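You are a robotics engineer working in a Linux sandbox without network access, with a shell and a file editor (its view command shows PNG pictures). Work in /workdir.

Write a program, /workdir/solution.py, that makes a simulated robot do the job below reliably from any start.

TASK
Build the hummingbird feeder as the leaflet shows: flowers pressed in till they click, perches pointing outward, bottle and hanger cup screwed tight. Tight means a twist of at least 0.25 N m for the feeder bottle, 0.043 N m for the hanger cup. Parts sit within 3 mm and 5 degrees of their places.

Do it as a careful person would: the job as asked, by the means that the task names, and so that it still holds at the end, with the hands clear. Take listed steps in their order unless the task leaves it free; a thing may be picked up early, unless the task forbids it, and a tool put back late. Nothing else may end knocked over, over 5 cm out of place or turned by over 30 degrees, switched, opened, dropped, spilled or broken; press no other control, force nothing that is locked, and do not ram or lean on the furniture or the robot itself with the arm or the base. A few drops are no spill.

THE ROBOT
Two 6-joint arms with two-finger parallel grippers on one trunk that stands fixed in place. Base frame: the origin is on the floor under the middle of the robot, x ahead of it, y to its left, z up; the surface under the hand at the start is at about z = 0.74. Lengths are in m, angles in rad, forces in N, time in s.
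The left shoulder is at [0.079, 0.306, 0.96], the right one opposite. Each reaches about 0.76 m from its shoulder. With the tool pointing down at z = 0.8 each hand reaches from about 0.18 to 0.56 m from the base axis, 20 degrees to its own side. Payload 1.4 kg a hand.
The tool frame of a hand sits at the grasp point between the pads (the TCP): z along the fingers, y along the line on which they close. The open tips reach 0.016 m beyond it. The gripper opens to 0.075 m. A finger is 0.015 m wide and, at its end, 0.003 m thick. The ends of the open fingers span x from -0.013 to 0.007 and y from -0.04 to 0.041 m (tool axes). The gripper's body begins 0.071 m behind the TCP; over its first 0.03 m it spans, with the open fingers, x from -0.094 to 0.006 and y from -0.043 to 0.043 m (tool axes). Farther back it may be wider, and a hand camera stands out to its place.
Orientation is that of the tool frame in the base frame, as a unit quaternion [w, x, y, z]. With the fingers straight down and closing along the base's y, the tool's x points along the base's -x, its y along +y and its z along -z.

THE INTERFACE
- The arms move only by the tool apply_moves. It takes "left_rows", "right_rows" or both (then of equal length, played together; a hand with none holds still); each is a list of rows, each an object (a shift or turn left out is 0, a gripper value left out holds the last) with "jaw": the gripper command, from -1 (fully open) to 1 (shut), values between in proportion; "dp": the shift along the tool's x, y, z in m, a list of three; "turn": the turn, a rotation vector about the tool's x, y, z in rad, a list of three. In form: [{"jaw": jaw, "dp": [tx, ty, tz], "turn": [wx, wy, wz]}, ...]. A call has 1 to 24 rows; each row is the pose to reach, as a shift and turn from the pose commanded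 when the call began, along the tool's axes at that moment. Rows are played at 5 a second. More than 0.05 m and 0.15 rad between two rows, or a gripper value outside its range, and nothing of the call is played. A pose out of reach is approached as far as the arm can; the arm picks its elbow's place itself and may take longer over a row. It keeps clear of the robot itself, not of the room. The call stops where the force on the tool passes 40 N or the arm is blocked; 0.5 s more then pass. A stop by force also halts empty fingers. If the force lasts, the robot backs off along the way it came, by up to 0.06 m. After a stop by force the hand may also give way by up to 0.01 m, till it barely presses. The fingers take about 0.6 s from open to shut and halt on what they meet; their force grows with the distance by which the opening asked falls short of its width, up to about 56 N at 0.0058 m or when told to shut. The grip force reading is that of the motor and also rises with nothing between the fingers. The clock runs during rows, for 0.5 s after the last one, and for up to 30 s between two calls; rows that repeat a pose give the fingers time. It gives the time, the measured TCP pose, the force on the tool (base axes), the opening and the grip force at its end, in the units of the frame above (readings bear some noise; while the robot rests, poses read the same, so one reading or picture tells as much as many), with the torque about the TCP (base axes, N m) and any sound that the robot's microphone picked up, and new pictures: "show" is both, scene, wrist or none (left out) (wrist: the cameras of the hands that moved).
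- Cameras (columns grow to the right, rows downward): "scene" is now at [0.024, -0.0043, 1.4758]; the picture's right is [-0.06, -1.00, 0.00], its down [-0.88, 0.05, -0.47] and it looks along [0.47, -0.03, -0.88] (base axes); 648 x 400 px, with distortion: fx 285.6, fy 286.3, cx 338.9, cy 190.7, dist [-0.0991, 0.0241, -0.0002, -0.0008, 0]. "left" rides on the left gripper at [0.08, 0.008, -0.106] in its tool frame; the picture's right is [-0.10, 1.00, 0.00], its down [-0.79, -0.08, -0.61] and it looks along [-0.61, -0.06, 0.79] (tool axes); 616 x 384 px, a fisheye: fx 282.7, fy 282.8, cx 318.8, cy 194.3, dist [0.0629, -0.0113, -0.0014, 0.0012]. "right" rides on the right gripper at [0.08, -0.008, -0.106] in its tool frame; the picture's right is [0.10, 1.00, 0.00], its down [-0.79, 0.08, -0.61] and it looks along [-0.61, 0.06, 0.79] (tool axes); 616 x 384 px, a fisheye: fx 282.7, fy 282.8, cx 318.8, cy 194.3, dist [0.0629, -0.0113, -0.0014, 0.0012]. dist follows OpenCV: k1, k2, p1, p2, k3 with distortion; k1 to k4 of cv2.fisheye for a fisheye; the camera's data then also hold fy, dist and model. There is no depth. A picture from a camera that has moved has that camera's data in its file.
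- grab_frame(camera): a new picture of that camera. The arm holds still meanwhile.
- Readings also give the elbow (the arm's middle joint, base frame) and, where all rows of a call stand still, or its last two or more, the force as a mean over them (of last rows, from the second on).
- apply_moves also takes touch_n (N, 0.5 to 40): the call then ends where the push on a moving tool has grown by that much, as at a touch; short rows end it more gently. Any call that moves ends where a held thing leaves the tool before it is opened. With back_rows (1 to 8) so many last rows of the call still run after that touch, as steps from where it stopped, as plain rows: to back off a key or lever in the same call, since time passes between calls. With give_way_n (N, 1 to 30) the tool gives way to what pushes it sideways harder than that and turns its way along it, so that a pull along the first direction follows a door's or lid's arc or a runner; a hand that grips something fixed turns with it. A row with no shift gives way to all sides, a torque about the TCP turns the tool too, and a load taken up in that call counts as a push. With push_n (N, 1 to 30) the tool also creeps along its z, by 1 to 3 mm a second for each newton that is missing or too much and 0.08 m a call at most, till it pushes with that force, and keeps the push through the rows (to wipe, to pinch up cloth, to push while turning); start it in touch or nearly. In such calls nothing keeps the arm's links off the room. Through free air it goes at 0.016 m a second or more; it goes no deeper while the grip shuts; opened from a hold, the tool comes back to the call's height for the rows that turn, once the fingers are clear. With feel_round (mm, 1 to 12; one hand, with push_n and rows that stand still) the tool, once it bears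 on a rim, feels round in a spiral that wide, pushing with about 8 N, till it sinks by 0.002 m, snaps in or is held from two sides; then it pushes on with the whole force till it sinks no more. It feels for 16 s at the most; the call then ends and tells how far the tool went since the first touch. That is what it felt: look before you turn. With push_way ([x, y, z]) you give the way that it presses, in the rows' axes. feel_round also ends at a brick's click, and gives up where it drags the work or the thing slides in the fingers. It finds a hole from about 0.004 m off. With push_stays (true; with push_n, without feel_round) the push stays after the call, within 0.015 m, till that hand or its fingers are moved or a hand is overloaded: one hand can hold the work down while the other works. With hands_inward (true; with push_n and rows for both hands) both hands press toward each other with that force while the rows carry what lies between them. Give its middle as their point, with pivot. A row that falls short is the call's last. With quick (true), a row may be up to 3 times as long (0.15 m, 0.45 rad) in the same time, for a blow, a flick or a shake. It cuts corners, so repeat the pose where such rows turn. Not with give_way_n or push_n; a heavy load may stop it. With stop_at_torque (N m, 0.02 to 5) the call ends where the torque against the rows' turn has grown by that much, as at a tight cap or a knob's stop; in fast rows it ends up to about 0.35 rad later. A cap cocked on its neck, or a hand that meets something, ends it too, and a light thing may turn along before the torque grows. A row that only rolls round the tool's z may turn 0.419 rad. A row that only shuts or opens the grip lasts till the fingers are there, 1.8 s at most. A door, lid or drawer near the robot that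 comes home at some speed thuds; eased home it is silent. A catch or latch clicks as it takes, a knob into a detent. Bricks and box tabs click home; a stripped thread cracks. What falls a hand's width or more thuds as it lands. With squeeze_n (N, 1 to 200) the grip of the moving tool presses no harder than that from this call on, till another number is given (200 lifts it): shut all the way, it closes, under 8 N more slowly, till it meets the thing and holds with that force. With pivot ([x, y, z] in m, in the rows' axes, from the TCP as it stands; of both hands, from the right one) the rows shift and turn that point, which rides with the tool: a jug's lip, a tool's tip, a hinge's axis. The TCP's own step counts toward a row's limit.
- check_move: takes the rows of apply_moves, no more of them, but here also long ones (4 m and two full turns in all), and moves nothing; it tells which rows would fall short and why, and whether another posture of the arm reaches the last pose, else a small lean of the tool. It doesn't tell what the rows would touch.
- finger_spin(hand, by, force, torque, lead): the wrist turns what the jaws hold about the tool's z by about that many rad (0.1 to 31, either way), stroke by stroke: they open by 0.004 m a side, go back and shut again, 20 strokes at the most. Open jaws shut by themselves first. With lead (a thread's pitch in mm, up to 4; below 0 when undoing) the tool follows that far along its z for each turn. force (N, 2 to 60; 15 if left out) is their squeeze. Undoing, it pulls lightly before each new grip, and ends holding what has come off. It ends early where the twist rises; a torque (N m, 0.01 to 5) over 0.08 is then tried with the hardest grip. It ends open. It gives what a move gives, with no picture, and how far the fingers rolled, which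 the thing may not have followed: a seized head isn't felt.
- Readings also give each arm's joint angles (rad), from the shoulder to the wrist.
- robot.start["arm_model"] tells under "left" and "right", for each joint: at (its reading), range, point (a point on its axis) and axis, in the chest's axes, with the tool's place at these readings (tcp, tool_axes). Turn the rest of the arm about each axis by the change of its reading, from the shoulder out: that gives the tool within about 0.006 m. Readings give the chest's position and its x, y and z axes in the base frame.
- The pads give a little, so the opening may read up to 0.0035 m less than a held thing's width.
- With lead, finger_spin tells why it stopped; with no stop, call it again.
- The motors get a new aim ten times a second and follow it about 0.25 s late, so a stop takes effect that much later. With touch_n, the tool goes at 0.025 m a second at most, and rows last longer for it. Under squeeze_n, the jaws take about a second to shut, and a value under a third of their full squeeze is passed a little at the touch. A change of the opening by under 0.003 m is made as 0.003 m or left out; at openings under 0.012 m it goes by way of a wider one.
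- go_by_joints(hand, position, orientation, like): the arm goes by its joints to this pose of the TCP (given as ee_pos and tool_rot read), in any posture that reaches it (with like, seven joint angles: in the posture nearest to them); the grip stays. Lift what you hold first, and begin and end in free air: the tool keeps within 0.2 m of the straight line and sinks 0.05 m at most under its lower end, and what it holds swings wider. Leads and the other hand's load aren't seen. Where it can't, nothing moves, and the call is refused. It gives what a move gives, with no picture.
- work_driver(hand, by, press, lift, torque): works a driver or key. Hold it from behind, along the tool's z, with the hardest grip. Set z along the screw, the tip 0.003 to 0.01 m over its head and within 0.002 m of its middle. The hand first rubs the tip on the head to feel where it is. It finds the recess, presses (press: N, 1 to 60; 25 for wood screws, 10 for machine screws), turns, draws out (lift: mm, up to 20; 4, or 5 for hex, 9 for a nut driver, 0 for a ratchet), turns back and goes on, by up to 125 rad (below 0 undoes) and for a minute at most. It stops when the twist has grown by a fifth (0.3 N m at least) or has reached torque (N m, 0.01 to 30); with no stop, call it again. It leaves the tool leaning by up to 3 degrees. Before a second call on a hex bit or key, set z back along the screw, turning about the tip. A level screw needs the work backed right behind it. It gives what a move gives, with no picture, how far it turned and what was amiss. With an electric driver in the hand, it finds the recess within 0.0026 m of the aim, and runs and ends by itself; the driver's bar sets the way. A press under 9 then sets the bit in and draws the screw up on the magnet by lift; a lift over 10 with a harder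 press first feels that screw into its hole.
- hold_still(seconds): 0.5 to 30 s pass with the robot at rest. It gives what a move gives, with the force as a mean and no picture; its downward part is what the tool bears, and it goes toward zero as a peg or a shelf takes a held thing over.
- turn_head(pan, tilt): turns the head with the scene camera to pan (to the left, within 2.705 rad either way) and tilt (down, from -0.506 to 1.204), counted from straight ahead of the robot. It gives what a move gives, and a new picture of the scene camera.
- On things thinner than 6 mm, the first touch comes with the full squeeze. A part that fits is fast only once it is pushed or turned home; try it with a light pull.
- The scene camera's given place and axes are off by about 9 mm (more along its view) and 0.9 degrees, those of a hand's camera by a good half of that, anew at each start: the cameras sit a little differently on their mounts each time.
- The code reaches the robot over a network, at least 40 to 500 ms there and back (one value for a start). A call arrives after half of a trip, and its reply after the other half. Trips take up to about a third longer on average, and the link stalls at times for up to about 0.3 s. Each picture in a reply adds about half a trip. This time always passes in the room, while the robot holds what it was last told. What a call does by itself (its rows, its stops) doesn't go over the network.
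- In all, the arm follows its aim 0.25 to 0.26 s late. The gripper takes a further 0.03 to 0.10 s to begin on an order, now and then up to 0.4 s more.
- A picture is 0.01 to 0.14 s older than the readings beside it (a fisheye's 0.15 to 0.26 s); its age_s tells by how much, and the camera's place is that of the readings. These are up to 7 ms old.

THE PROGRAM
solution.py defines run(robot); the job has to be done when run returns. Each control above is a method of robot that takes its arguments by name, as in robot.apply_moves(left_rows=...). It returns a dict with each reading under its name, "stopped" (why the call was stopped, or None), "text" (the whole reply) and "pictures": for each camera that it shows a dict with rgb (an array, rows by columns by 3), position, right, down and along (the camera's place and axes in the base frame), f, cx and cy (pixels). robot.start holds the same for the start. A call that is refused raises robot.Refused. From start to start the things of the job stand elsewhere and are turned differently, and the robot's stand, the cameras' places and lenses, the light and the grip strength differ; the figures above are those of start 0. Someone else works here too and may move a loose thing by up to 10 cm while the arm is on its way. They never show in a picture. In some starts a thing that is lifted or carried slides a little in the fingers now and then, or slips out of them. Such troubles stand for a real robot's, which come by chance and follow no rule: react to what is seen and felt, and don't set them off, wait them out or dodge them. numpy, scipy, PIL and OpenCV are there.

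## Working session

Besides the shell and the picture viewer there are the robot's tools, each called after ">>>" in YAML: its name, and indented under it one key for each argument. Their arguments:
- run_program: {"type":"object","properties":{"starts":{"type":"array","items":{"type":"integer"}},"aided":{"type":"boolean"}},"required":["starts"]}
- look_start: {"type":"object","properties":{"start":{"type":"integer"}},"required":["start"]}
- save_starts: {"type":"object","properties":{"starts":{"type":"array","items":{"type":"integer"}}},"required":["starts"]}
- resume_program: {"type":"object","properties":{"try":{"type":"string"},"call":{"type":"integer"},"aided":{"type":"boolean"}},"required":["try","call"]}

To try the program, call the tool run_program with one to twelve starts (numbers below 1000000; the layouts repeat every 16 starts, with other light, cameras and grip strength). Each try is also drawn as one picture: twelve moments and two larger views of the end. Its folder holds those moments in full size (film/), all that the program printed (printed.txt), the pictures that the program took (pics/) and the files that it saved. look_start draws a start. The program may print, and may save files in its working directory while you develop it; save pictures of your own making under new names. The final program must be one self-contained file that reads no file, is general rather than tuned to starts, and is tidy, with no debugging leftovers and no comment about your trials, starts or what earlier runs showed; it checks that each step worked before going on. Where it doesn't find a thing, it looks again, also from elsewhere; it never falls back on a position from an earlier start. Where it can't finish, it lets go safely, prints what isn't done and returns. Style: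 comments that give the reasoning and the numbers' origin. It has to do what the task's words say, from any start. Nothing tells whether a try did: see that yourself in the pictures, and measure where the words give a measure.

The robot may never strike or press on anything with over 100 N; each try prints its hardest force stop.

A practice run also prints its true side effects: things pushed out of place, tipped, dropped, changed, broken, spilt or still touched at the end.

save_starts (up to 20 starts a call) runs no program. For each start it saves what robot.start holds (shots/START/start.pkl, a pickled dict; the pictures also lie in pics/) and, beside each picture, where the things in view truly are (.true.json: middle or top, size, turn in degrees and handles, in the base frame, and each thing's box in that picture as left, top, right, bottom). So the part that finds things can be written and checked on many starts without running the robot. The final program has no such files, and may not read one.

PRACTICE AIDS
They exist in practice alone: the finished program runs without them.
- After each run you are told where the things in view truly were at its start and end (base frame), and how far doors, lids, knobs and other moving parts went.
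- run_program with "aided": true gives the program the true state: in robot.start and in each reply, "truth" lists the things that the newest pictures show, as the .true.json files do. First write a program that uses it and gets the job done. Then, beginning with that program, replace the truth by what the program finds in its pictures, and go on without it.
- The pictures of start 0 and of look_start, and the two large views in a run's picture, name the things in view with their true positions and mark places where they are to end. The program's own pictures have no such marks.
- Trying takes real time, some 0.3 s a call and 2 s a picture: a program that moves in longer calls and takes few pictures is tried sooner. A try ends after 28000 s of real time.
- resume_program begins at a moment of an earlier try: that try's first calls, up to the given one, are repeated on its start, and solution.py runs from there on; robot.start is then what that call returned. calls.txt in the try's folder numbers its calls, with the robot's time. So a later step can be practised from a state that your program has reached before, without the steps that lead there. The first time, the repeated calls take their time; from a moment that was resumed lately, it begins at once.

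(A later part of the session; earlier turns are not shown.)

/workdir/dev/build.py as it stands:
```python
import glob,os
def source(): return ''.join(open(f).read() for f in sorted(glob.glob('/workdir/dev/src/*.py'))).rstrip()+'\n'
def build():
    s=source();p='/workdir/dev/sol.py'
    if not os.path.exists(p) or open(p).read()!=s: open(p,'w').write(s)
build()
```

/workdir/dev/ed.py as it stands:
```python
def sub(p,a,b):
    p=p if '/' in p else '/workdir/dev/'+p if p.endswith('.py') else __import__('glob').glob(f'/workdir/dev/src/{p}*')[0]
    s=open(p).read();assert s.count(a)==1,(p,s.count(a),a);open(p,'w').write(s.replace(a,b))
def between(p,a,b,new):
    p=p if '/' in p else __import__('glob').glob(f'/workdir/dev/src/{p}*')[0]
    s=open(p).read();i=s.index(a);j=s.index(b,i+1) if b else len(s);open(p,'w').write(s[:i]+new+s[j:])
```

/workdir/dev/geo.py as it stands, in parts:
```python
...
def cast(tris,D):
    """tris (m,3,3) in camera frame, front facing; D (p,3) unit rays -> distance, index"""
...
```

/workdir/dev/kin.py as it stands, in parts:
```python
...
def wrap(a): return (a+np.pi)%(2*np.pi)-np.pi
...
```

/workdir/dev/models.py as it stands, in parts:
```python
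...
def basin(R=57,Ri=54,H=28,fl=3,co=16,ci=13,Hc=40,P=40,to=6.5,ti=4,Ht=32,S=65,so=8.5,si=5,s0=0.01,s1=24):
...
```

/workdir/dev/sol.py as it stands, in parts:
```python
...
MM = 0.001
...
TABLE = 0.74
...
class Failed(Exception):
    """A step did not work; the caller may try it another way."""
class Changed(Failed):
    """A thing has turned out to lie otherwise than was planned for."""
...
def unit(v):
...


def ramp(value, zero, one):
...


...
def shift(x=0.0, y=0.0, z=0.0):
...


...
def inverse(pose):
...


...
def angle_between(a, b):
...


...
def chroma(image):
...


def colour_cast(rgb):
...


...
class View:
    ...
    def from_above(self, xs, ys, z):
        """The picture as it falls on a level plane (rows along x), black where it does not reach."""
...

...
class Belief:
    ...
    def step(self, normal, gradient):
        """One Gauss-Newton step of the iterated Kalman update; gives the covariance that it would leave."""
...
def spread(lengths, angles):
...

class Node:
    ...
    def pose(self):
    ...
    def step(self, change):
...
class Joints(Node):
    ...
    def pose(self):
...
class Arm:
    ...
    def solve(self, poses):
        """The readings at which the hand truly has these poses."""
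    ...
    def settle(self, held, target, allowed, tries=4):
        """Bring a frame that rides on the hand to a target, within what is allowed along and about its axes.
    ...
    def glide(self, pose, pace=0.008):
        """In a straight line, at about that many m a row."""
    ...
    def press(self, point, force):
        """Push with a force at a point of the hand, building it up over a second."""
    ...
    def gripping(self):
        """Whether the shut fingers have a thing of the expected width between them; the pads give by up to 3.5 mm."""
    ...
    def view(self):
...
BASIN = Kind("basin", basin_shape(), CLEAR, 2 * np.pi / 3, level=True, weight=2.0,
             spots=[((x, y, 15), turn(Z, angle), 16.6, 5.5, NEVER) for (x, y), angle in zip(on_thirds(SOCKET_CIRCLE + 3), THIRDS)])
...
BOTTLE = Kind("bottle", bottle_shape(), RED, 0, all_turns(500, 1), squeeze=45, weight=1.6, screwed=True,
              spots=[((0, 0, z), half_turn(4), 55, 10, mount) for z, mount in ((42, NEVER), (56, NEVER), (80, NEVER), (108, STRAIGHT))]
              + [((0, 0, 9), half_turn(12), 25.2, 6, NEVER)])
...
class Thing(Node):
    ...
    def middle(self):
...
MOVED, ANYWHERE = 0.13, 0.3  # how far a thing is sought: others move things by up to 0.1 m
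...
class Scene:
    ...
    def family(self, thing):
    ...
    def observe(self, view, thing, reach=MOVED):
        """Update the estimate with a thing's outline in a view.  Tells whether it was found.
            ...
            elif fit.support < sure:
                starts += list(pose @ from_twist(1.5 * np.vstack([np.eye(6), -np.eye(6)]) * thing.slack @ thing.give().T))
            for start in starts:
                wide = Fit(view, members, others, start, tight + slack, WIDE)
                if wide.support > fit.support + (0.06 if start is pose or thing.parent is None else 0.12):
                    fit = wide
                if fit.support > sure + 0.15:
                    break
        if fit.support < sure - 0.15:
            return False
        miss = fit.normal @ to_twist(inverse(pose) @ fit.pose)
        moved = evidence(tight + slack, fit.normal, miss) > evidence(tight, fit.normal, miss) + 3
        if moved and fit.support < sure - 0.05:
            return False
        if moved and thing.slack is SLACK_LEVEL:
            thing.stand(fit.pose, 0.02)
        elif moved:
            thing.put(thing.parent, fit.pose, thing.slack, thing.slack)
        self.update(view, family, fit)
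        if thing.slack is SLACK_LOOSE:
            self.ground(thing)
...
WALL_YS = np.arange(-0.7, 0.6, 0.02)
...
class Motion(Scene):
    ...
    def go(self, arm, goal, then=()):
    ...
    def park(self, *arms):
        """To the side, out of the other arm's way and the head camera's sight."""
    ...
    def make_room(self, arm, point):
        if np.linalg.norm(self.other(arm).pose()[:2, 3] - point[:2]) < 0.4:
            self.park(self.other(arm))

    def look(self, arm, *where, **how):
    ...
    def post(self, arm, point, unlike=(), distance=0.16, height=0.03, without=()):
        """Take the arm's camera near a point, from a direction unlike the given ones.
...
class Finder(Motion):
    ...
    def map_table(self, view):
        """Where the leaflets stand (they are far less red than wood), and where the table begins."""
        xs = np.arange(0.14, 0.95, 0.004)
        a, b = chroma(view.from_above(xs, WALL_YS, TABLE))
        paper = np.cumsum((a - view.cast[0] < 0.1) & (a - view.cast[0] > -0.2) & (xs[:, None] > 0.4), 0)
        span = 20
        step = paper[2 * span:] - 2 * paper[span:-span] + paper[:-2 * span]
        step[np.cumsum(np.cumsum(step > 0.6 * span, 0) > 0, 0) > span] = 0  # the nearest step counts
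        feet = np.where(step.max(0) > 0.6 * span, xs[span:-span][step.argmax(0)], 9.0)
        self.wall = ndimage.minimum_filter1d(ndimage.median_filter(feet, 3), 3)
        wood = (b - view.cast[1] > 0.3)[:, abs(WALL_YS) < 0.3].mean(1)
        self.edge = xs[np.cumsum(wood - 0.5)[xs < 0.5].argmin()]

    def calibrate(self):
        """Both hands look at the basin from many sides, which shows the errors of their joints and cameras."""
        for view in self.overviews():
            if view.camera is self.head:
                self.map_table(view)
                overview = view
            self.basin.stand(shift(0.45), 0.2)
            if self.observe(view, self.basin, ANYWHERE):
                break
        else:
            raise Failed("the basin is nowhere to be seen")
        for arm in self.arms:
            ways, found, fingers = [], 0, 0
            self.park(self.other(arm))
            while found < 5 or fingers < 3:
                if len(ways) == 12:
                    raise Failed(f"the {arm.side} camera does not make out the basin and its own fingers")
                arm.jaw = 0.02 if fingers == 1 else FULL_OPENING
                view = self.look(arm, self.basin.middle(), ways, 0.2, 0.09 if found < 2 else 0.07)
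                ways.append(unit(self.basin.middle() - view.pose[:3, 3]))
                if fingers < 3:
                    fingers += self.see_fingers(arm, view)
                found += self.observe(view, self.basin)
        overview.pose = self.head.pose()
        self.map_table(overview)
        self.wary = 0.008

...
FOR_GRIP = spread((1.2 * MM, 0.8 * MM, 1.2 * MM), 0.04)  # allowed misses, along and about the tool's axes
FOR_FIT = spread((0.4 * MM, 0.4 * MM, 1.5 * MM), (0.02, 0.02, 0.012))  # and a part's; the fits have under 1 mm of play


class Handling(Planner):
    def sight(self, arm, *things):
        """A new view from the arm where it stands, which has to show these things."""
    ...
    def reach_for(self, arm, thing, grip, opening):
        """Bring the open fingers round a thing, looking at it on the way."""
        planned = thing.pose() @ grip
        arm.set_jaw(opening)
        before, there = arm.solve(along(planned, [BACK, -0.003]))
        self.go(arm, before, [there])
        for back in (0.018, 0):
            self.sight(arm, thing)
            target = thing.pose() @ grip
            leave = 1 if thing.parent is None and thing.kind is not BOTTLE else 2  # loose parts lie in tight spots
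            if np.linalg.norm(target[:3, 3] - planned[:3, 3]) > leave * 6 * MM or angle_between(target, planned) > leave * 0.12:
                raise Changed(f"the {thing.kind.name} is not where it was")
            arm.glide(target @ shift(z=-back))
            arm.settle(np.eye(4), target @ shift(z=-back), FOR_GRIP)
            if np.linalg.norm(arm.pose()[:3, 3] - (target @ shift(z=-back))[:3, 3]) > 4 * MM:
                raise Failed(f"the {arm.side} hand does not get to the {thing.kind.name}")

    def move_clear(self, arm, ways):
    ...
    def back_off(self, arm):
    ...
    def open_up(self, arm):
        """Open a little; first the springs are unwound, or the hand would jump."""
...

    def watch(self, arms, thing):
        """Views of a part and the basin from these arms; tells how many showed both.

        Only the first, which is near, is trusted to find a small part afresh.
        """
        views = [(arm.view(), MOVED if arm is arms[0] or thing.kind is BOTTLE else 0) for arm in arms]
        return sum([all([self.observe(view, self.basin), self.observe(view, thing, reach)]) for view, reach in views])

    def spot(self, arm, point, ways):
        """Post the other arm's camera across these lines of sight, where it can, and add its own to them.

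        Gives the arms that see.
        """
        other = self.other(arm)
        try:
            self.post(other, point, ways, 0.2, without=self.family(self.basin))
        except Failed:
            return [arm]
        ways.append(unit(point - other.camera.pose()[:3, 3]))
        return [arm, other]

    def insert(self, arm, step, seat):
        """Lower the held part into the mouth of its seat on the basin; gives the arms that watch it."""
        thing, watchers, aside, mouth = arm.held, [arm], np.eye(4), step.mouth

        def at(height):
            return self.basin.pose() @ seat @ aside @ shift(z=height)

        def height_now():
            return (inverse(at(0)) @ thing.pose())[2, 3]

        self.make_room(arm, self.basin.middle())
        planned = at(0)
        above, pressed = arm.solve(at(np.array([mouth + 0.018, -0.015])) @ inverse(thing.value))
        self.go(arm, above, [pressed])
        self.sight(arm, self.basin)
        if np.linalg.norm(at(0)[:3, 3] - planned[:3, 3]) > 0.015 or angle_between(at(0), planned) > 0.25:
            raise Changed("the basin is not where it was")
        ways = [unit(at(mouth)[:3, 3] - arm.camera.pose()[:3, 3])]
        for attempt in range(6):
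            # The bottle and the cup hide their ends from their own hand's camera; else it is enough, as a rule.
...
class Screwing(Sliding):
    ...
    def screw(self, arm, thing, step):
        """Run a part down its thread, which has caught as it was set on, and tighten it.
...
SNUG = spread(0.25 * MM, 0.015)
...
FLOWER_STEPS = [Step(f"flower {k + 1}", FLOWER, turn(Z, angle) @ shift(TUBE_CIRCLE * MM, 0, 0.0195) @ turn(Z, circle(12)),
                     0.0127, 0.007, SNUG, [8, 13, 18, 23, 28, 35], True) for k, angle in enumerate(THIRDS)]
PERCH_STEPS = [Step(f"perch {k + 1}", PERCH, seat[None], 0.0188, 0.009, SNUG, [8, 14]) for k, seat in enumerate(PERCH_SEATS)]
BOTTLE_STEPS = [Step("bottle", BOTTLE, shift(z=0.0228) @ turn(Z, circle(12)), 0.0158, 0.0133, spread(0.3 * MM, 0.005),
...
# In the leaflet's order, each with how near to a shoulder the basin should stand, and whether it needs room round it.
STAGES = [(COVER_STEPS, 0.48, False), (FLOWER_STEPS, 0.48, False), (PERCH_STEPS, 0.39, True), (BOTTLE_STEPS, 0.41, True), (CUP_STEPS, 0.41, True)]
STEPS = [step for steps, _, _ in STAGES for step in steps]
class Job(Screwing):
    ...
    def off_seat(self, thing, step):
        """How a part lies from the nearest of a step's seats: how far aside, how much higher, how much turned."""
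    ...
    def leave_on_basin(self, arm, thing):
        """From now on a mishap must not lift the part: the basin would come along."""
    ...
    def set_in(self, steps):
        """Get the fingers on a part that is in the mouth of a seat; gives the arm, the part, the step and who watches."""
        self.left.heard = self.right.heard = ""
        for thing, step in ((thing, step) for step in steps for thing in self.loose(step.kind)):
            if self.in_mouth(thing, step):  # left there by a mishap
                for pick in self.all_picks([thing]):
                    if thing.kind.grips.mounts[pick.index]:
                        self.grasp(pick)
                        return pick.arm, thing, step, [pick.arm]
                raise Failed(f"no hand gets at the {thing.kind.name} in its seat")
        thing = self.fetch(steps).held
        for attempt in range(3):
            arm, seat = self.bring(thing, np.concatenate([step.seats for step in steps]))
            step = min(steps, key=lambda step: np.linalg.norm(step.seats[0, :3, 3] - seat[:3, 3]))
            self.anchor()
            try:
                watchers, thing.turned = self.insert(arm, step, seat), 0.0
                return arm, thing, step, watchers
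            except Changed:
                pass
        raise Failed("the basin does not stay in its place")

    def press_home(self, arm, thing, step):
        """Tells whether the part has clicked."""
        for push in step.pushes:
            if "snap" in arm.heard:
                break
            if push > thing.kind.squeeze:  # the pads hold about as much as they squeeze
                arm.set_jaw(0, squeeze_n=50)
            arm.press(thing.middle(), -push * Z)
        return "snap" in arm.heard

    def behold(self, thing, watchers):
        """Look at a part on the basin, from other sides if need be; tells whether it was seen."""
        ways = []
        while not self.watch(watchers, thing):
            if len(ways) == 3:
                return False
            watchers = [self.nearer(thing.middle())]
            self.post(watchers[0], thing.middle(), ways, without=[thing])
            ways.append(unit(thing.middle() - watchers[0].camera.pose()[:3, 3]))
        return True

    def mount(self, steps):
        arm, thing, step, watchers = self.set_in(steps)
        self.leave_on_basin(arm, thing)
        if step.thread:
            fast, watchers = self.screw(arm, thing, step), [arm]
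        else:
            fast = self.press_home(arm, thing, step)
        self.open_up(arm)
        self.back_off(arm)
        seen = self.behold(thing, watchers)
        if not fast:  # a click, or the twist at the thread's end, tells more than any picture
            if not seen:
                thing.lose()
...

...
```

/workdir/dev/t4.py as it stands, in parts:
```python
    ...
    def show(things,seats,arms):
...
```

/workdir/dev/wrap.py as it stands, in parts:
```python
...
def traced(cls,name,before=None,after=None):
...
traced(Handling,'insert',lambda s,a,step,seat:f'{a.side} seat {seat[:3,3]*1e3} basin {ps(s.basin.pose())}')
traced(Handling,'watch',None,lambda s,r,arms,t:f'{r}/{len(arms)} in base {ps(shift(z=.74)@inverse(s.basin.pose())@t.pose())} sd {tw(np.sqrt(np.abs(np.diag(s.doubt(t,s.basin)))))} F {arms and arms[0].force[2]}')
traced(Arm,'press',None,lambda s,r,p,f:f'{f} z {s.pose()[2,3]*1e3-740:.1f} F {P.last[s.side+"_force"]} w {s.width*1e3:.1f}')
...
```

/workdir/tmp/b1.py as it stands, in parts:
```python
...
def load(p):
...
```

```bash
cd /workdir/tmp/m; cat > ../b2.py <<'EOF'
exec(open('/workdir/tmp/b1.py').read().split('R=[]')[0])
np.set_printoptions(precision=3)
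for r,ns in(('037_start52',(446,448,450)),('037_start51',(285,286)),('037_start48',(340,342))):
  for d in load(f'/workdir/runs/{r}/fr.pkl'):
    if d['n'] in ns: print(r,d['n'],len(d['aims']),'q0',d['q0'],'aim',d['aims'][-1],'F',d['F'])
EOF
OMP_NUM_THREADS=1 python ../b2.py; grep -E "^\[34[0-9]\]" /workdir/runs/037_start48/log.txt | cut -c1-330 | head -8; grep -E "^(44[4-9]) " /workdir/runs/037_start52/calls.txt | cut -c1-200;  grep -E "^(44[4-9]) " /workdir/runs/037_start52/times.txt | cut -c1-60
```

```text
037_start52 446 5 q0 [ 0.763  0.84   1.674 -0.216  1.96   0.321] aim [ 0.765  0.893  1.709 -0.096  1.931  0.323] F [1.4, 0.1, 6.6]
037_start52 448 5 q0 [ 0.763  0.841  1.677 -0.213  1.955  0.319] aim [ 0.765  0.928  1.733 -0.016  1.907  0.323] F [-0.1, 0.8, -0.1]
037_start52 450 6 q0 [ 0.763  0.841  1.676 -0.234  1.962  0.323] aim [0.765 0.962 1.754 0.04  1.897 0.329] F [-0.6, 0.3, -0.3]
037_start51 285 5 q0 [0.845 0.96  1.211 0.503 1.761 0.408] aim [0.846 1.077 1.277 0.634 1.721 0.411] F [0.9, -0.5, 16.6]
037_start51 286 5 q0 [0.846 0.963 1.211 0.506 1.759 0.41 ] aim [0.847 1.113 1.296 0.672 1.708 0.413] F [0.7, 0.5, 20.8]
037_start48 340 5 q0 [0.482 1.122 0.974 0.888 1.189 1.89 ] aim [0.484 1.237 1.037 0.953 1.375 1.894] F [1.6, -0.4, 18.2]
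037_start48 342 5 q0 [0.483 1.123 0.981 0.885 1.191 1.89 ] aim [0.486 1.269 1.061 0.968 1.428 1.897] F [1.7, 1.0, 3.2]
[340] <press [ -0.  -0. -18.] z 48.1 F [1.6, -0.4, 18.2] w 24.1
[341] apply_moves: left hand out of reach, approached as far as the arm can: row 4 (row 4: the arm would meet the other arm; short by 0.009 m and 0.017 rad)
[341] >take_aim left lag [  1. 145.  82.  81. 234.   5.] F [ 0.4  0.  19.6]
[342] FAILED the left arm stopped: out of reach
[342] <press [ -0.  -0. -23.] z 54.2 F [1.7, 1.0, 3.2] w 24.1
[344] apply_moves: left hand out of reach, approached as far as the arm can: row 5 (row 5: the arm would meet the other arm; short by 0.01 m and 0.035 rad)
[344] >take_aim left lag [  1. 169.  90. 102. 274.   4.] F [ 0.6 -1.  20.7]
[345] FAILED the left arm stopped: out of reach
444 658.1 s grab_frame
445 658.3 s grab_frame
446 661.9 s apply_moves
447 664.0 s apply_moves
448 664.8 s go_by_joints
449 667.1 s apply_moves
444 grab_frame 0 0.00 0.91 1798565409.9 view/watch/insert/se
445 grab_frame 0 0.00 1.12 1798565410.8 view/watch/insert/se
446 apply_moves 5 3.80 6.24 1798565413.9 play/press/press_ho
447 apply_moves 5 2.10 3.99 1798565420.2 play/press/press_ho
448 go_by_joints 0 0.80 1.25 1798565424.2 take_aim/play/pres
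449 apply_moves 6 2.30 4.06 1798565425.4 play/press/press_ho
```

```bash
cd /workdir/dev; ls ../runs/037_start52/ov | awk '$0>"0385" && $0<"0480"' | tr '\n' ' '; python ov.py 037:52 0399L_flower 0405L_flower 0445L_flower 0445L_basin 0463L_flower 0463L_basin 047*R_flower; grep -E "^\[(38[0-9]|39[0-9]|4[01][0-9]|46[4-9]|4[7-9][0-9])\]" ../runs/037_start52/log.txt | grep -E "flower|watch|insert" | cut -c1-170
```

```text
0389L_basin.jpg 0391L_basin.jpg 0391L_flower6.jpg 0397L_basin.jpg 0397L_flower6.jpg 0414L_basin.jpg 0414L_flower6.jpg 0419L_basin.jpg 0419L_flower6.jpg 0419R_basin.jpg 0419R_flower6.jpg 0422L_basin.jpg 0422L_flower6.jpg 0422R_basin.jpg 0422R_flower6.jpg 0426L_basin.jpg 0426L_flower6.jpg 0426R_basin.jpg 0426R_flower6.jpg 0445L_basin.jpg 0445L_flower6.jpg 0445R_basin.jpg 0445R_flower6.jpg 0463L_basin.jpg 0463L_flower6.jpg 0463R_basin.jpg 0463R_flower6.jpg 0470S_basin.jpg 0476R_flower6.jpg 5
[382] obs L flower6 ok sup 0.65 0.69 n 88 rel [-0.3 0.2 0.6 mm -0.3 1.2 0.7 deg] own 0.7 0.1s
[382] CHECKPOINT held flower6 t=578 cpu=75
[382] >insert left seat [-20.    -34.641  19.5  ] basin (460.0 -51.0 1.8 | yaw 102.0 tilt 0.2)
[391] obs L flower6 ok sup 0.59 0.71 0.70 0.70 0.66 0.69 0.69 0.70 0.74 0.66 0.70 0.67 0.63 0.69 n 83 rel [1.3 2.4 -0.9 mm 6.2 -3.7 -1.7 deg] own 2.9 0.5s
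[391] <watch 1/1 in base (-18.7 -32.9 37.0 | yaw -1.6 tilt 7.1) sd [0.6 0.9 0.2 mm 0.6 0.5 1.2 deg] F 0.4
[397] obs L flower6 ok sup 0.75 0.73 n 77 rel [-0.0 -0.1 -0.1 mm 0.6 -0.5 -0.2 deg] own 0.1 0.1s
[397] <watch 1/1 in base (-20.1 -34.2 34.2 | yaw -0.0 tilt 4.4) sd [0.4 0.7 0.1 mm 0.4 0.3 0.9 deg] F 0.5
[414] obs L flower6 ok sup 0.70 0.67 n 52 rel [0.0 0.0 -0.0 mm 0.1 -0.1 0.2 deg] own 0.0 0.1s
[414] <watch 1/1 in base (-19.8 -34.2 27.9 | yaw 0.5 tilt 0.5) sd [0.4 0.6 0.1 mm 0.3 0.3 0.7 deg] F 0.3
[419] obs L flower6 ok sup 0.70 0.61 n 79 rel [0.1 0.1 -0.0 mm 0.1 -0.1 0.2 deg] own 0.1 0.1s
[419] obs R flower6 NO sup 0.29 n 28 rel [0.0 0.0 0.0 mm 0.0 0.0 0.0 deg] own 0.0 0.0s
[419] <watch 1/2 in base (-18.9 -33.8 40.6 | yaw 0.5 tilt 0.9) sd [0.3 0.5 0.1 mm 0.3 0.2 0.6 deg] F 0.5
[470] >grasp right flower6 (493.0 -59.2 21.7 | yaw 94.8 tilt 7.6) k75 w23 at [ 1.333  2.309 29.949] z [-0.129 -0.224 -0.966] open 39 tilt 8 c 0.6
[476] obs R flower6 ok sup 0.32 0.86 n 75 rel [-0.9 -5.6 0.7 mm -2.1 1.9 8.5 deg] own 5.7 0.1s
[482] obs R flower6 ok sup 0.87 n 77 rel [-0.3 0.0 0.3 mm -0.2 0.2 0.2 deg] own 0.2 0.0s
[488] obs R flower6 NO sup 0.46 0.42 0.43 0.43 0.45 0.42 0.36 0.42 0.45 0.44 0.43 0.42 0.40 0.42 n 86 rel [0.0 0.0 0.0 mm 0.0 0.0 0.0 deg] own 0.0 0.4s
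[488] CHECKPOINT held flower6 t=727 cpu=93
[488] >insert right seat [-20.    -34.641  19.5  ] basin (462.4 -49.4 -0.3 | yaw 101.1 tilt 0.1)
[493] obs R flower6 ok sup 0.58 0.58 0.58 0.56 0.58 0.55 0.39 0.58 0.56 0.57 0.56 0.57 0.57 0.58 n 86 rel [-0.7 -1.2 -0.7 mm -3.4 1.4 -0.2 deg] own 1.6 0.4s
[493] <watch 1/1 in base (-20.7 -36.4 38.2 | yaw -0.4 tilt 3.8) sd [0.3 0.5 0.5 mm 0.6 0.5 0.8 deg] F 0.4
[499] obs R flower6 ok sup 0.64 0.61 n 86 rel [-0.1 -0.3 -0.3 mm -0.3 0.0 0.1 deg] own 0.4 0.1s
[499] <watch 1/1 in base (-20.7 -33.6 34.4 | yaw 0.2 tilt 2.3) sd [0.2 0.3 0.3 mm 0.4 0.4 0.6 deg] F 0.0
```

View /workdir/tmp/a.png

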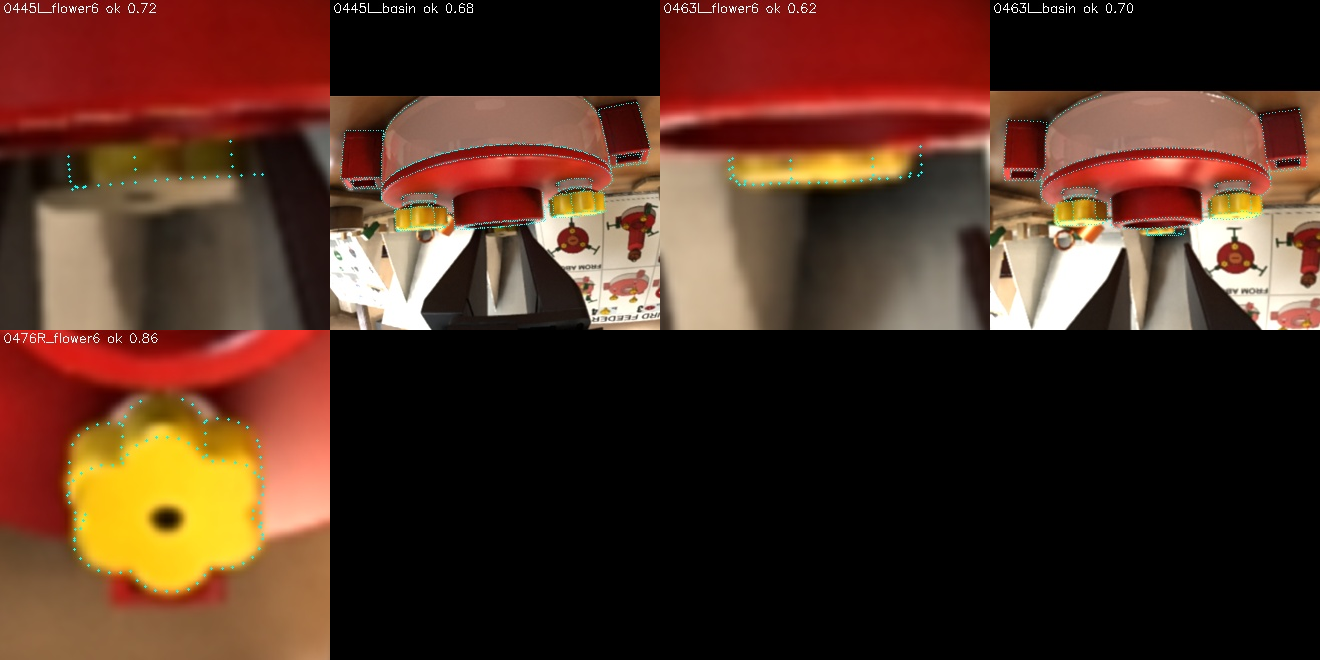

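```bash
cd /workdir/dev; python ov.py 037:52 0488R_flower 0493R_flower 0391L_flower 0382L_flower; cp ../tmp/a.png ../tmp/b.png; grep -h -E "obs [LR] flower" ../runs/037_start48/log.txt | awk '{print $1,$2,$3,$4,$5,$7}' | awk '$6<0.62' | tr '\n' ';' | cut -c1-900;  python ov.py 037:48 0460L_flower 047*L_flower 050*L_flower 054*L_flower; python -c "
import cv2,numpy as np
a=cv2.imread('/workdir/tmp/a.png')[:330];b=cv2.imread('/workdir/tmp/b.png')[:330];w=min(a.shape[1],b.shape[1]);cv2.imwrite('/workdir/tmp/a.png',np.vstack([b[:,:w],a[:,:w]]))"
```

```text
4
[127] obs L flower4 NO 0.00;[127] obs L flower6 NO 0.39;[311] obs R flower4 NO 0.42;[315] obs R flower4 NO 0.39;[320] obs R flower4 NO 0.40;[337] obs R flower4 NO 0.22;[365] obs R flower4 ok 0.61;[387] obs L flower8 ok 0.45;[445] obs L flower8 ok 0.54;[450] obs L flower8 ok 0.24;[468] obs R flower8 ok 0.56;[497] obs R flower8 ok 0.56;[500] obs R flower8 ok 0.54;[507] obs R flower8 NO 0.40;[520] obs R flower8 NO 0.13;[528] obs R flower8 ok 0.57;[534] obs R flower8 NO 0.40;[551] obs R flower8 ok 0.54;[555] obs R flower8 ok 0.50;[560] obs R flower8 NO 0.46;[575] obs R flower8 NO 0.30;[579] obs R flower8 NO 0.39;[586] obs R flower8 NO 0.45;[600] obs R flower8 NO 0.34;[661] obs L flower8 ok 0.54;[690] obs L flower6 ok 0.49;[696] obs L flower6 NO 0.42;[711] obs L flower6 NO 0.28;
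4
```

View /workdir/tmp/a.png

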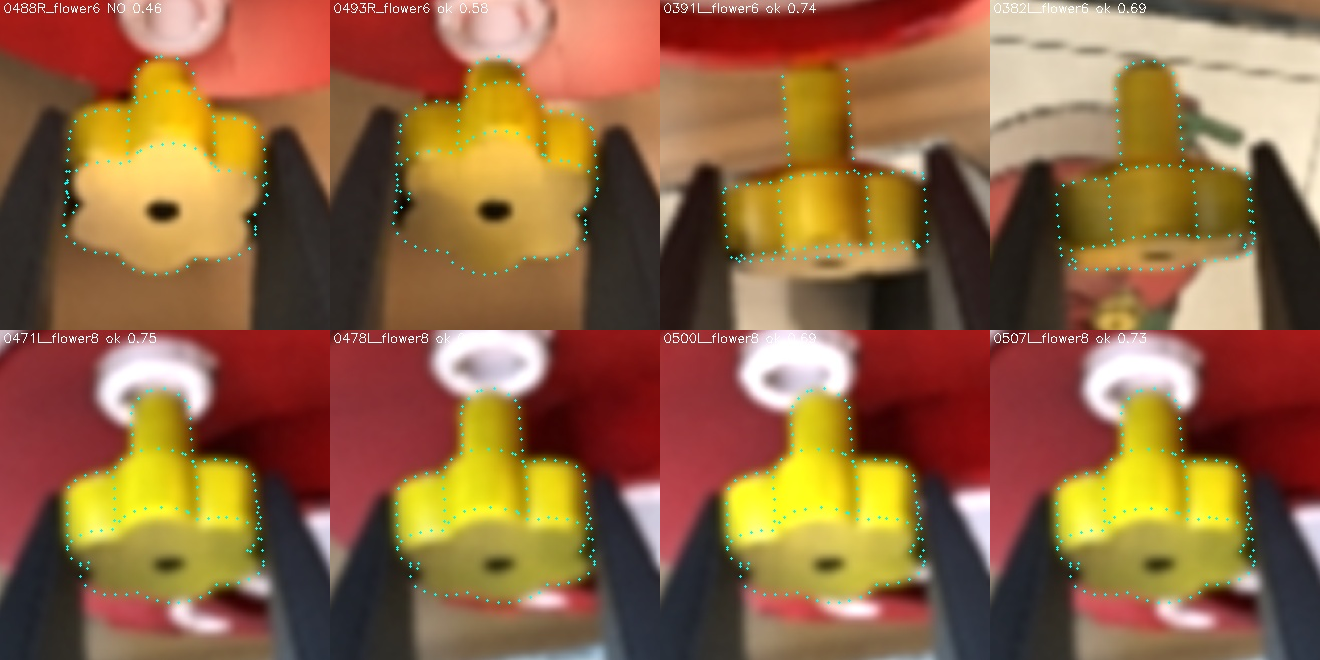

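```bash
cd /workdir/dev; cat > /workdir/tmp/e2.py <<'EOF'
import sys; sys.path.insert(0,'/workdir/dev')
from ed import *
between('85','    def watch(',None,'''    def watch(self, arms, thing):
        """Views of a part and the basin from these arms; gives those of the two that were seen.

        Only the first arm, which is near, is trusted to find a small part afresh.
        """
        views = [(arm.view(), MOVED if arm is arms[0] or thing.kind is BOTTLE else 0) for arm in arms]
        return {one for view, reach in views for one, far in ((self.basin, MOVED), (thing, reach)) if self.observe(view, one, far)}

    def spot(self, arm, point, ways):
        """Post the other arm's camera across these lines of sight, where it can, and add its own to them.

        Gives the arms that see.
        """
        other = self.other(arm)
        try:
            self.post(other, point, ways, 0.2, without=self.family(self.basin))
        except Blocked:
            return [arm]
        ways.append(unit(point - other.camera.pose()[:3, 3]))
        return [arm, other]

    def over(self, thing, seat):
        """Where a part is, in the frame of a seat on the basin."""
        return (inverse(self.basin.pose() @ seat) @ thing.pose())[:3, 3]

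    def plunge(self, arm, step, seat):
        """Down through the mouth; where the part stops, a light push lets its chamfer centre it."""
        thing = arm.held
        for height in np.arange(step.mouth - 0.007, step.inside - 0.008, -0.006):
            arm.glide(self.basin.pose() @ seat @ shift(z=height) @ inverse(thing.value), 0.003)
            if self.over(thing, seat)[2] > max(height + 0.002, step.inside):
                arm.press(thing.middle(), -COAXING * Z)
            if not step.inside < self.over(thing, seat)[2] < height + 0.002:
                return

    def insert(self, arm, step, seat):
        """Get the held part into the mouth of its seat on the basin, trying round the place that the pictures show."""
        thing, planned = arm.held, self.basin.pose()
        mouth = planned @ seat @ shift(z=step.mouth)

        def look(watchers):
            seen = self.watch(watchers, thing)
            if not arm.gripping():
                raise Failed(f"the {thing.kind.name} has slipped out of the fingers")
            if np.linalg.norm(self.basin.pose()[:3, 3] - planned[:3, 3]) > 0.02 or angle_between(self.basin.pose(), planned) > 0.25:
                raise Changed("the basin is not where it was")
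            return seen

        self.make_room(arm, self.basin.middle())
        above, pressed = arm.solve(mouth @ shift(z=[0.018, -0.015 - step.mouth]) @ inverse(thing.value))
        self.go(arm, above, [pressed])
        watchers, ways = [arm], [unit(mouth[:3, 3] - arm.camera.pose()[:3, 3])]
        seen = look(watchers)
        # The bottle and the cup hide their ends from their own hand's camera, and the cover may hide the basin.
        for count in range(3):
            if self.basin not in seen or (thing.kind.screwed and count < 2):
                watchers = self.spot(arm, mouth[:3, 3] + 0.01 * Z, ways)
                seen |= look(watchers)
        if self.basin not in seen:
            raise Failed("neither camera finds the basin")
        hole = Hole(self.chance, ways[0] @ mouth[:3, :3] * (len(watchers) == 1))
        for attempt in range(14):
            if attempt % 5 == 4:
                watchers = self.spot(arm, mouth[:3, 3] + 0.01 * Z, ways)
            aimed = seat @ shift(*hole.guess)
            arm.glide(self.basin.pose() @ aimed @ shift(z=step.mouth + 0.005) @ inverse(thing.value), 0.005)
            look(watchers)
            arm.settle(thing.value, self.basin.pose() @ aimed @ shift(z=step.mouth + 0.003), FOR_FIT, 3)
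            self.plunge(arm, step, aimed)
            look(watchers)
            place, down = self.over(thing, seat), arm.pose()
            if "snap" in arm.heard or (place[2] < step.inside and np.hypot(*place[:2]) < 5 * MM):
                return
            hole.missed(place - step.mouth * Z)
            arm.glide(shift(z=step.mouth + 0.007 - place[2]) @ down, 0.005)
            if thing.kind.screwed and arm.load() > thing.kind.weight + 0.6 * BASIN.weight:  # the thread had caught after all
                return arm.glide(down, 0.003)
        raise Failed(f"the {thing.kind.name} does not go into its seat")
''')
sub('85','''FOR_FIT = spread((0.4 * MM, 0.4 * MM, 1.5 * MM), (0.02, 0.02, 0.012))  # and a part's; the fits have under 1 mm of play

''','''FOR_FIT = spread((0.6 * MM, 0.6 * MM, 1.5 * MM), (0.02, 0.02, 0.012))  # and a part's, over its hole
COAXING = 4  # N: enough for a chamfer to take hold, too little to tilt a part in the fingers


class Hole:
    """Where a hole's mouth truly is, from where it is seen, as weighted guesses.

    One camera is least sure of the depth along its line of sight.  So the height at which a part
    meets the rim also tells to which side the hole lies.
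    """
    CATCH = 1.5 * MM  # the chamfers draw a part in from this far

    def __init__(self, chance, sight):
        self.places = chance.standard_t(5, (600, 3)) * [1.1 * MM, 1.1 * MM, 0.7 * MM] + chance.normal(0, 2 * MM, (600, 1)) * sight
        self.odds, self.guess = np.ones(len(self.places)), np.zeros(2)

    def missed(self, touch):
        flat = self.places[:, :2]
        self.odds *= 0.15 + ramp(np.linalg.norm(flat - touch[:2], axis=1), 0.6 * self.CATCH, 1.4 * self.CATCH)
        self.odds *= 0.3 + np.exp(-((self.places[:, 2] - touch[2]) / (1.7 * MM)) ** 2)
        self.guess = flat[((np.linalg.norm(flat[:, None] - flat, axis=2) < self.CATCH) @ self.odds).argmax()]

''')
sub('85','''            if np.linalg.norm(arm.pose()[:3, 3] - (target @ shift(z=-back))[:3, 3]) > 4 * MM:
                raise Failed(f"the {arm.side} hand does not get to the {thing.kind.name}")
''','''        if np.linalg.norm(arm.pose()[:3, 3] - target[:3, 3]) > 4 * MM:
            raise Failed(f"the {arm.side} hand does not get to the {thing.kind.name}")
''')
sub('85','arm.settle(np.eye(4), target @ shift(z=-back), FOR_GRIP)','arm.settle(np.eye(4), target @ shift(z=-back), FOR_GRIP, 2 if back else 5)')
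sub('90','''gives the arm, the part, the step and who watches."""''','''gives the arm, the part and the step."""''')
sub('90','return pick.arm, thing, step, [pick.arm]','return pick.arm, thing, step')
sub('90','''                watchers, thing.turned = self.insert(arm, step, seat), 0.0
                return arm, thing, step, watchers
''','''                self.insert(arm, step, seat)
                thing.turned = 0.0
                return arm, thing, step
''')
sub('90','''        """Tells whether the part has clicked."""
''','''        """Tells whether the part has clicked."""
        arm.glide(shift(z=-max(self.off_seat(thing, step)[1], 0)) @ arm.pose(), 0.003)
''')
sub('90','while not self.watch(watchers, thing):','while self.watch(watchers, thing) != {self.basin, thing}:')
between('90','        arm, thing, step, watchers = self.set_in','        if not fast:','''        arm, thing, step = self.set_in(steps)
        self.leave_on_basin(arm, thing)
        # The aims lead far ahead of a pushing hand, and the robot would refuse those that come near its other arm.
        self.park(self.other(arm))
        fast = self.screw(arm, thing, step) if step.thread else self.press_home(arm, thing, step)
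        self.open_up(arm)
        self.back_off(arm)
        seen = self.behold(thing, [arm])
''')
sub('88','''        self.park(self.other(arm))
        while''','''        while''')
sub('90','(FLOWER_STEPS, 0.48, False)','(FLOWER_STEPS, 0.41, True)')
sub('90','0.0188, 0.009, SNUG','0.018, 0.009, SNUG')
sub('60','''        if fit.support < sure - 0.15:
            return False''','''        if fit.support < sure - 0.15 or fit.count[0] < 18:
            return False''')
sub('60','if moved and fit.support < sure - 0.05:','if moved and (fit.support < sure - 0.05 or fit.count[0] < 28):')
between('75','        wood = (b - view.cast[1]','    def calibrate','''        # The floor can have the table's colour, so the edge is counted from the leaflets, which stand 0.335 m behind it.
        self.edge = min(np.median(self.wall[abs(WALL_YS) < 0.35]), 0.75) - 0.335

''')
sub('75','a, b = chroma(view.from_above(xs, WALL_YS, TABLE))','a = chroma(view.from_above(xs, WALL_YS, TABLE))[0] - view.cast[0]')
sub('75','(a - view.cast[0] < 0.1) & (a - view.cast[0] > -0.2)','(a < 0.1) & (a > -0.2)')
sub('wrap.py','''f'{r}/{len(arms)} in base''','''f'{len(r)}/{len(arms)} in base''')
open('/workdir/dev/wrap.py','a').write('''
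traced(Handling,'plunge',None,lambda s,r,a,st,seat:f'aim {(seat[:3,3]*1e3).round(1)} at {(s.over(a.held,seat)*1e3).round(1)} mouth {st.mouth*1e3:.1f} F {a.force}')
''')
EOF
python /workdir/tmp/e2.py; cd /workdir/tmp/m; cat > ../d1.py <<'EOF'
import sys,glob; sys.path.insert(0,'/workdir/dev')
from wrap import *
for f in sorted(glob.glob('/workdir/shots/*/pics/000_[lr]*.png'))[::2]+sorted(glob.glob('/workdir/runs/037_start50/pics/*left.png'))[:13]:
    im=cv2.imread(f)[:,:,::-1].astype(np.float32);cast=colour_cast(cv2.imread(f.rsplit('/',1)[0]+'/000_left.png' if 'left' in f else f)[:,:,::-1])
    out=[]
    for x,y in((235,235),(395,235)):
        p=im[y-4:y+4,x-4:x+4].mean((0,1));a,b=chroma(p);out.append('%3.0f %.2f %.2f'%(p.max(),a-cast[0],b-cast[1]))
    print(f[9:32],cast,out)
EOF
OMP_NUM_THREADS=1 python ../d1.py; cd /workdir/dev; python ov.py 037:50 fingers
```

```text
shots/0/pics/000_left.p [ 0.02  -0.006] [' 29 0.15 0.16', '145 0.25 0.32']
shots/1/pics/000_left.p [0.039 0.01 ] [' 22 0.08 0.10', ' 55 0.26 0.30']
shots/10/pics/000_left. [0.03  0.045] [' 32 0.16 0.18', '137 0.25 0.42']
shots/11/pics/000_left. [0.048 0.011] [' 39 0.01 0.02', '206 -0.09 -0.03']
shots/12/pics/000_left. [ 0.016 -0.047] [' 29 0.14 0.12', ' 76 0.19 0.23']
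shots/13/pics/000_left. [ 0.023 -0.036] [' 34 0.13 0.09', '131 0.24 0.26']
shots/14/pics/000_left. [0.005 0.073] [' 31 0.06 0.07', ' 84 0.13 0.09']
shots/15/pics/000_left. [-0.003 -0.079] [' 33 0.20 0.27', '156 0.28 0.40']
shots/2/pics/000_left.p [ 0.033 -0.065] [' 23 0.09 0.10', '148 0.26 0.32']
shots/3/pics/000_left.p [-0.041  0.004] [' 32 0.19 0.16', '109 0.18 0.28']
shots/4/pics/000_left.p [ 0.013 -0.094] [' 25 0.13 0.20', '118 0.31 0.41']
shots/5/pics/000_left.p [0.03  0.044] [' 59 -0.07 -0.07', '201 -0.06 -0.05']
shots/6/pics/000_left.p [0.076 0.054] [' 40 0.07 0.07', '207 -0.02 0.01']
shots/7/pics/000_left.p [ 0.038 -0.032] [' 35 0.12 0.11', '105 0.21 0.23']
shots/8/pics/000_left.p [-0.039 -0.018] [' 48 -0.01 -0.04', '165 0.32 0.59']
shots/9/pics/000_left.p [-0.07   0.023] [' 27 0.06 0.04', ' 60 0.13 0.09']
runs/037_start50/pics/0 [-0.013 -0.057] [' 33 0.18 0.14', '119 0.29 0.42']
runs/037_start50/pics/0 [-0.013 -0.057] [' 58 0.07 0.07', ' 81 0.10 0.16']
runs/037_start50/pics/0 [-0.013 -0.057] [' 83 -0.01 -0.01', ' 61 0.12 0.07']
runs/037_start50/pics/0 [-0.013 -0.057] [' 53 0.04 0.01', '201 0.06 0.10']
runs/037_start50/pics/0 [-0.013 -0.057] [' 32 0.12 0.04', '125 0.10 0.11']
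runs/037_start50/pics/0 [-0.013 -0.057] [' 35 0.09 0.07', ' 86 0.02 0.07']
15
```

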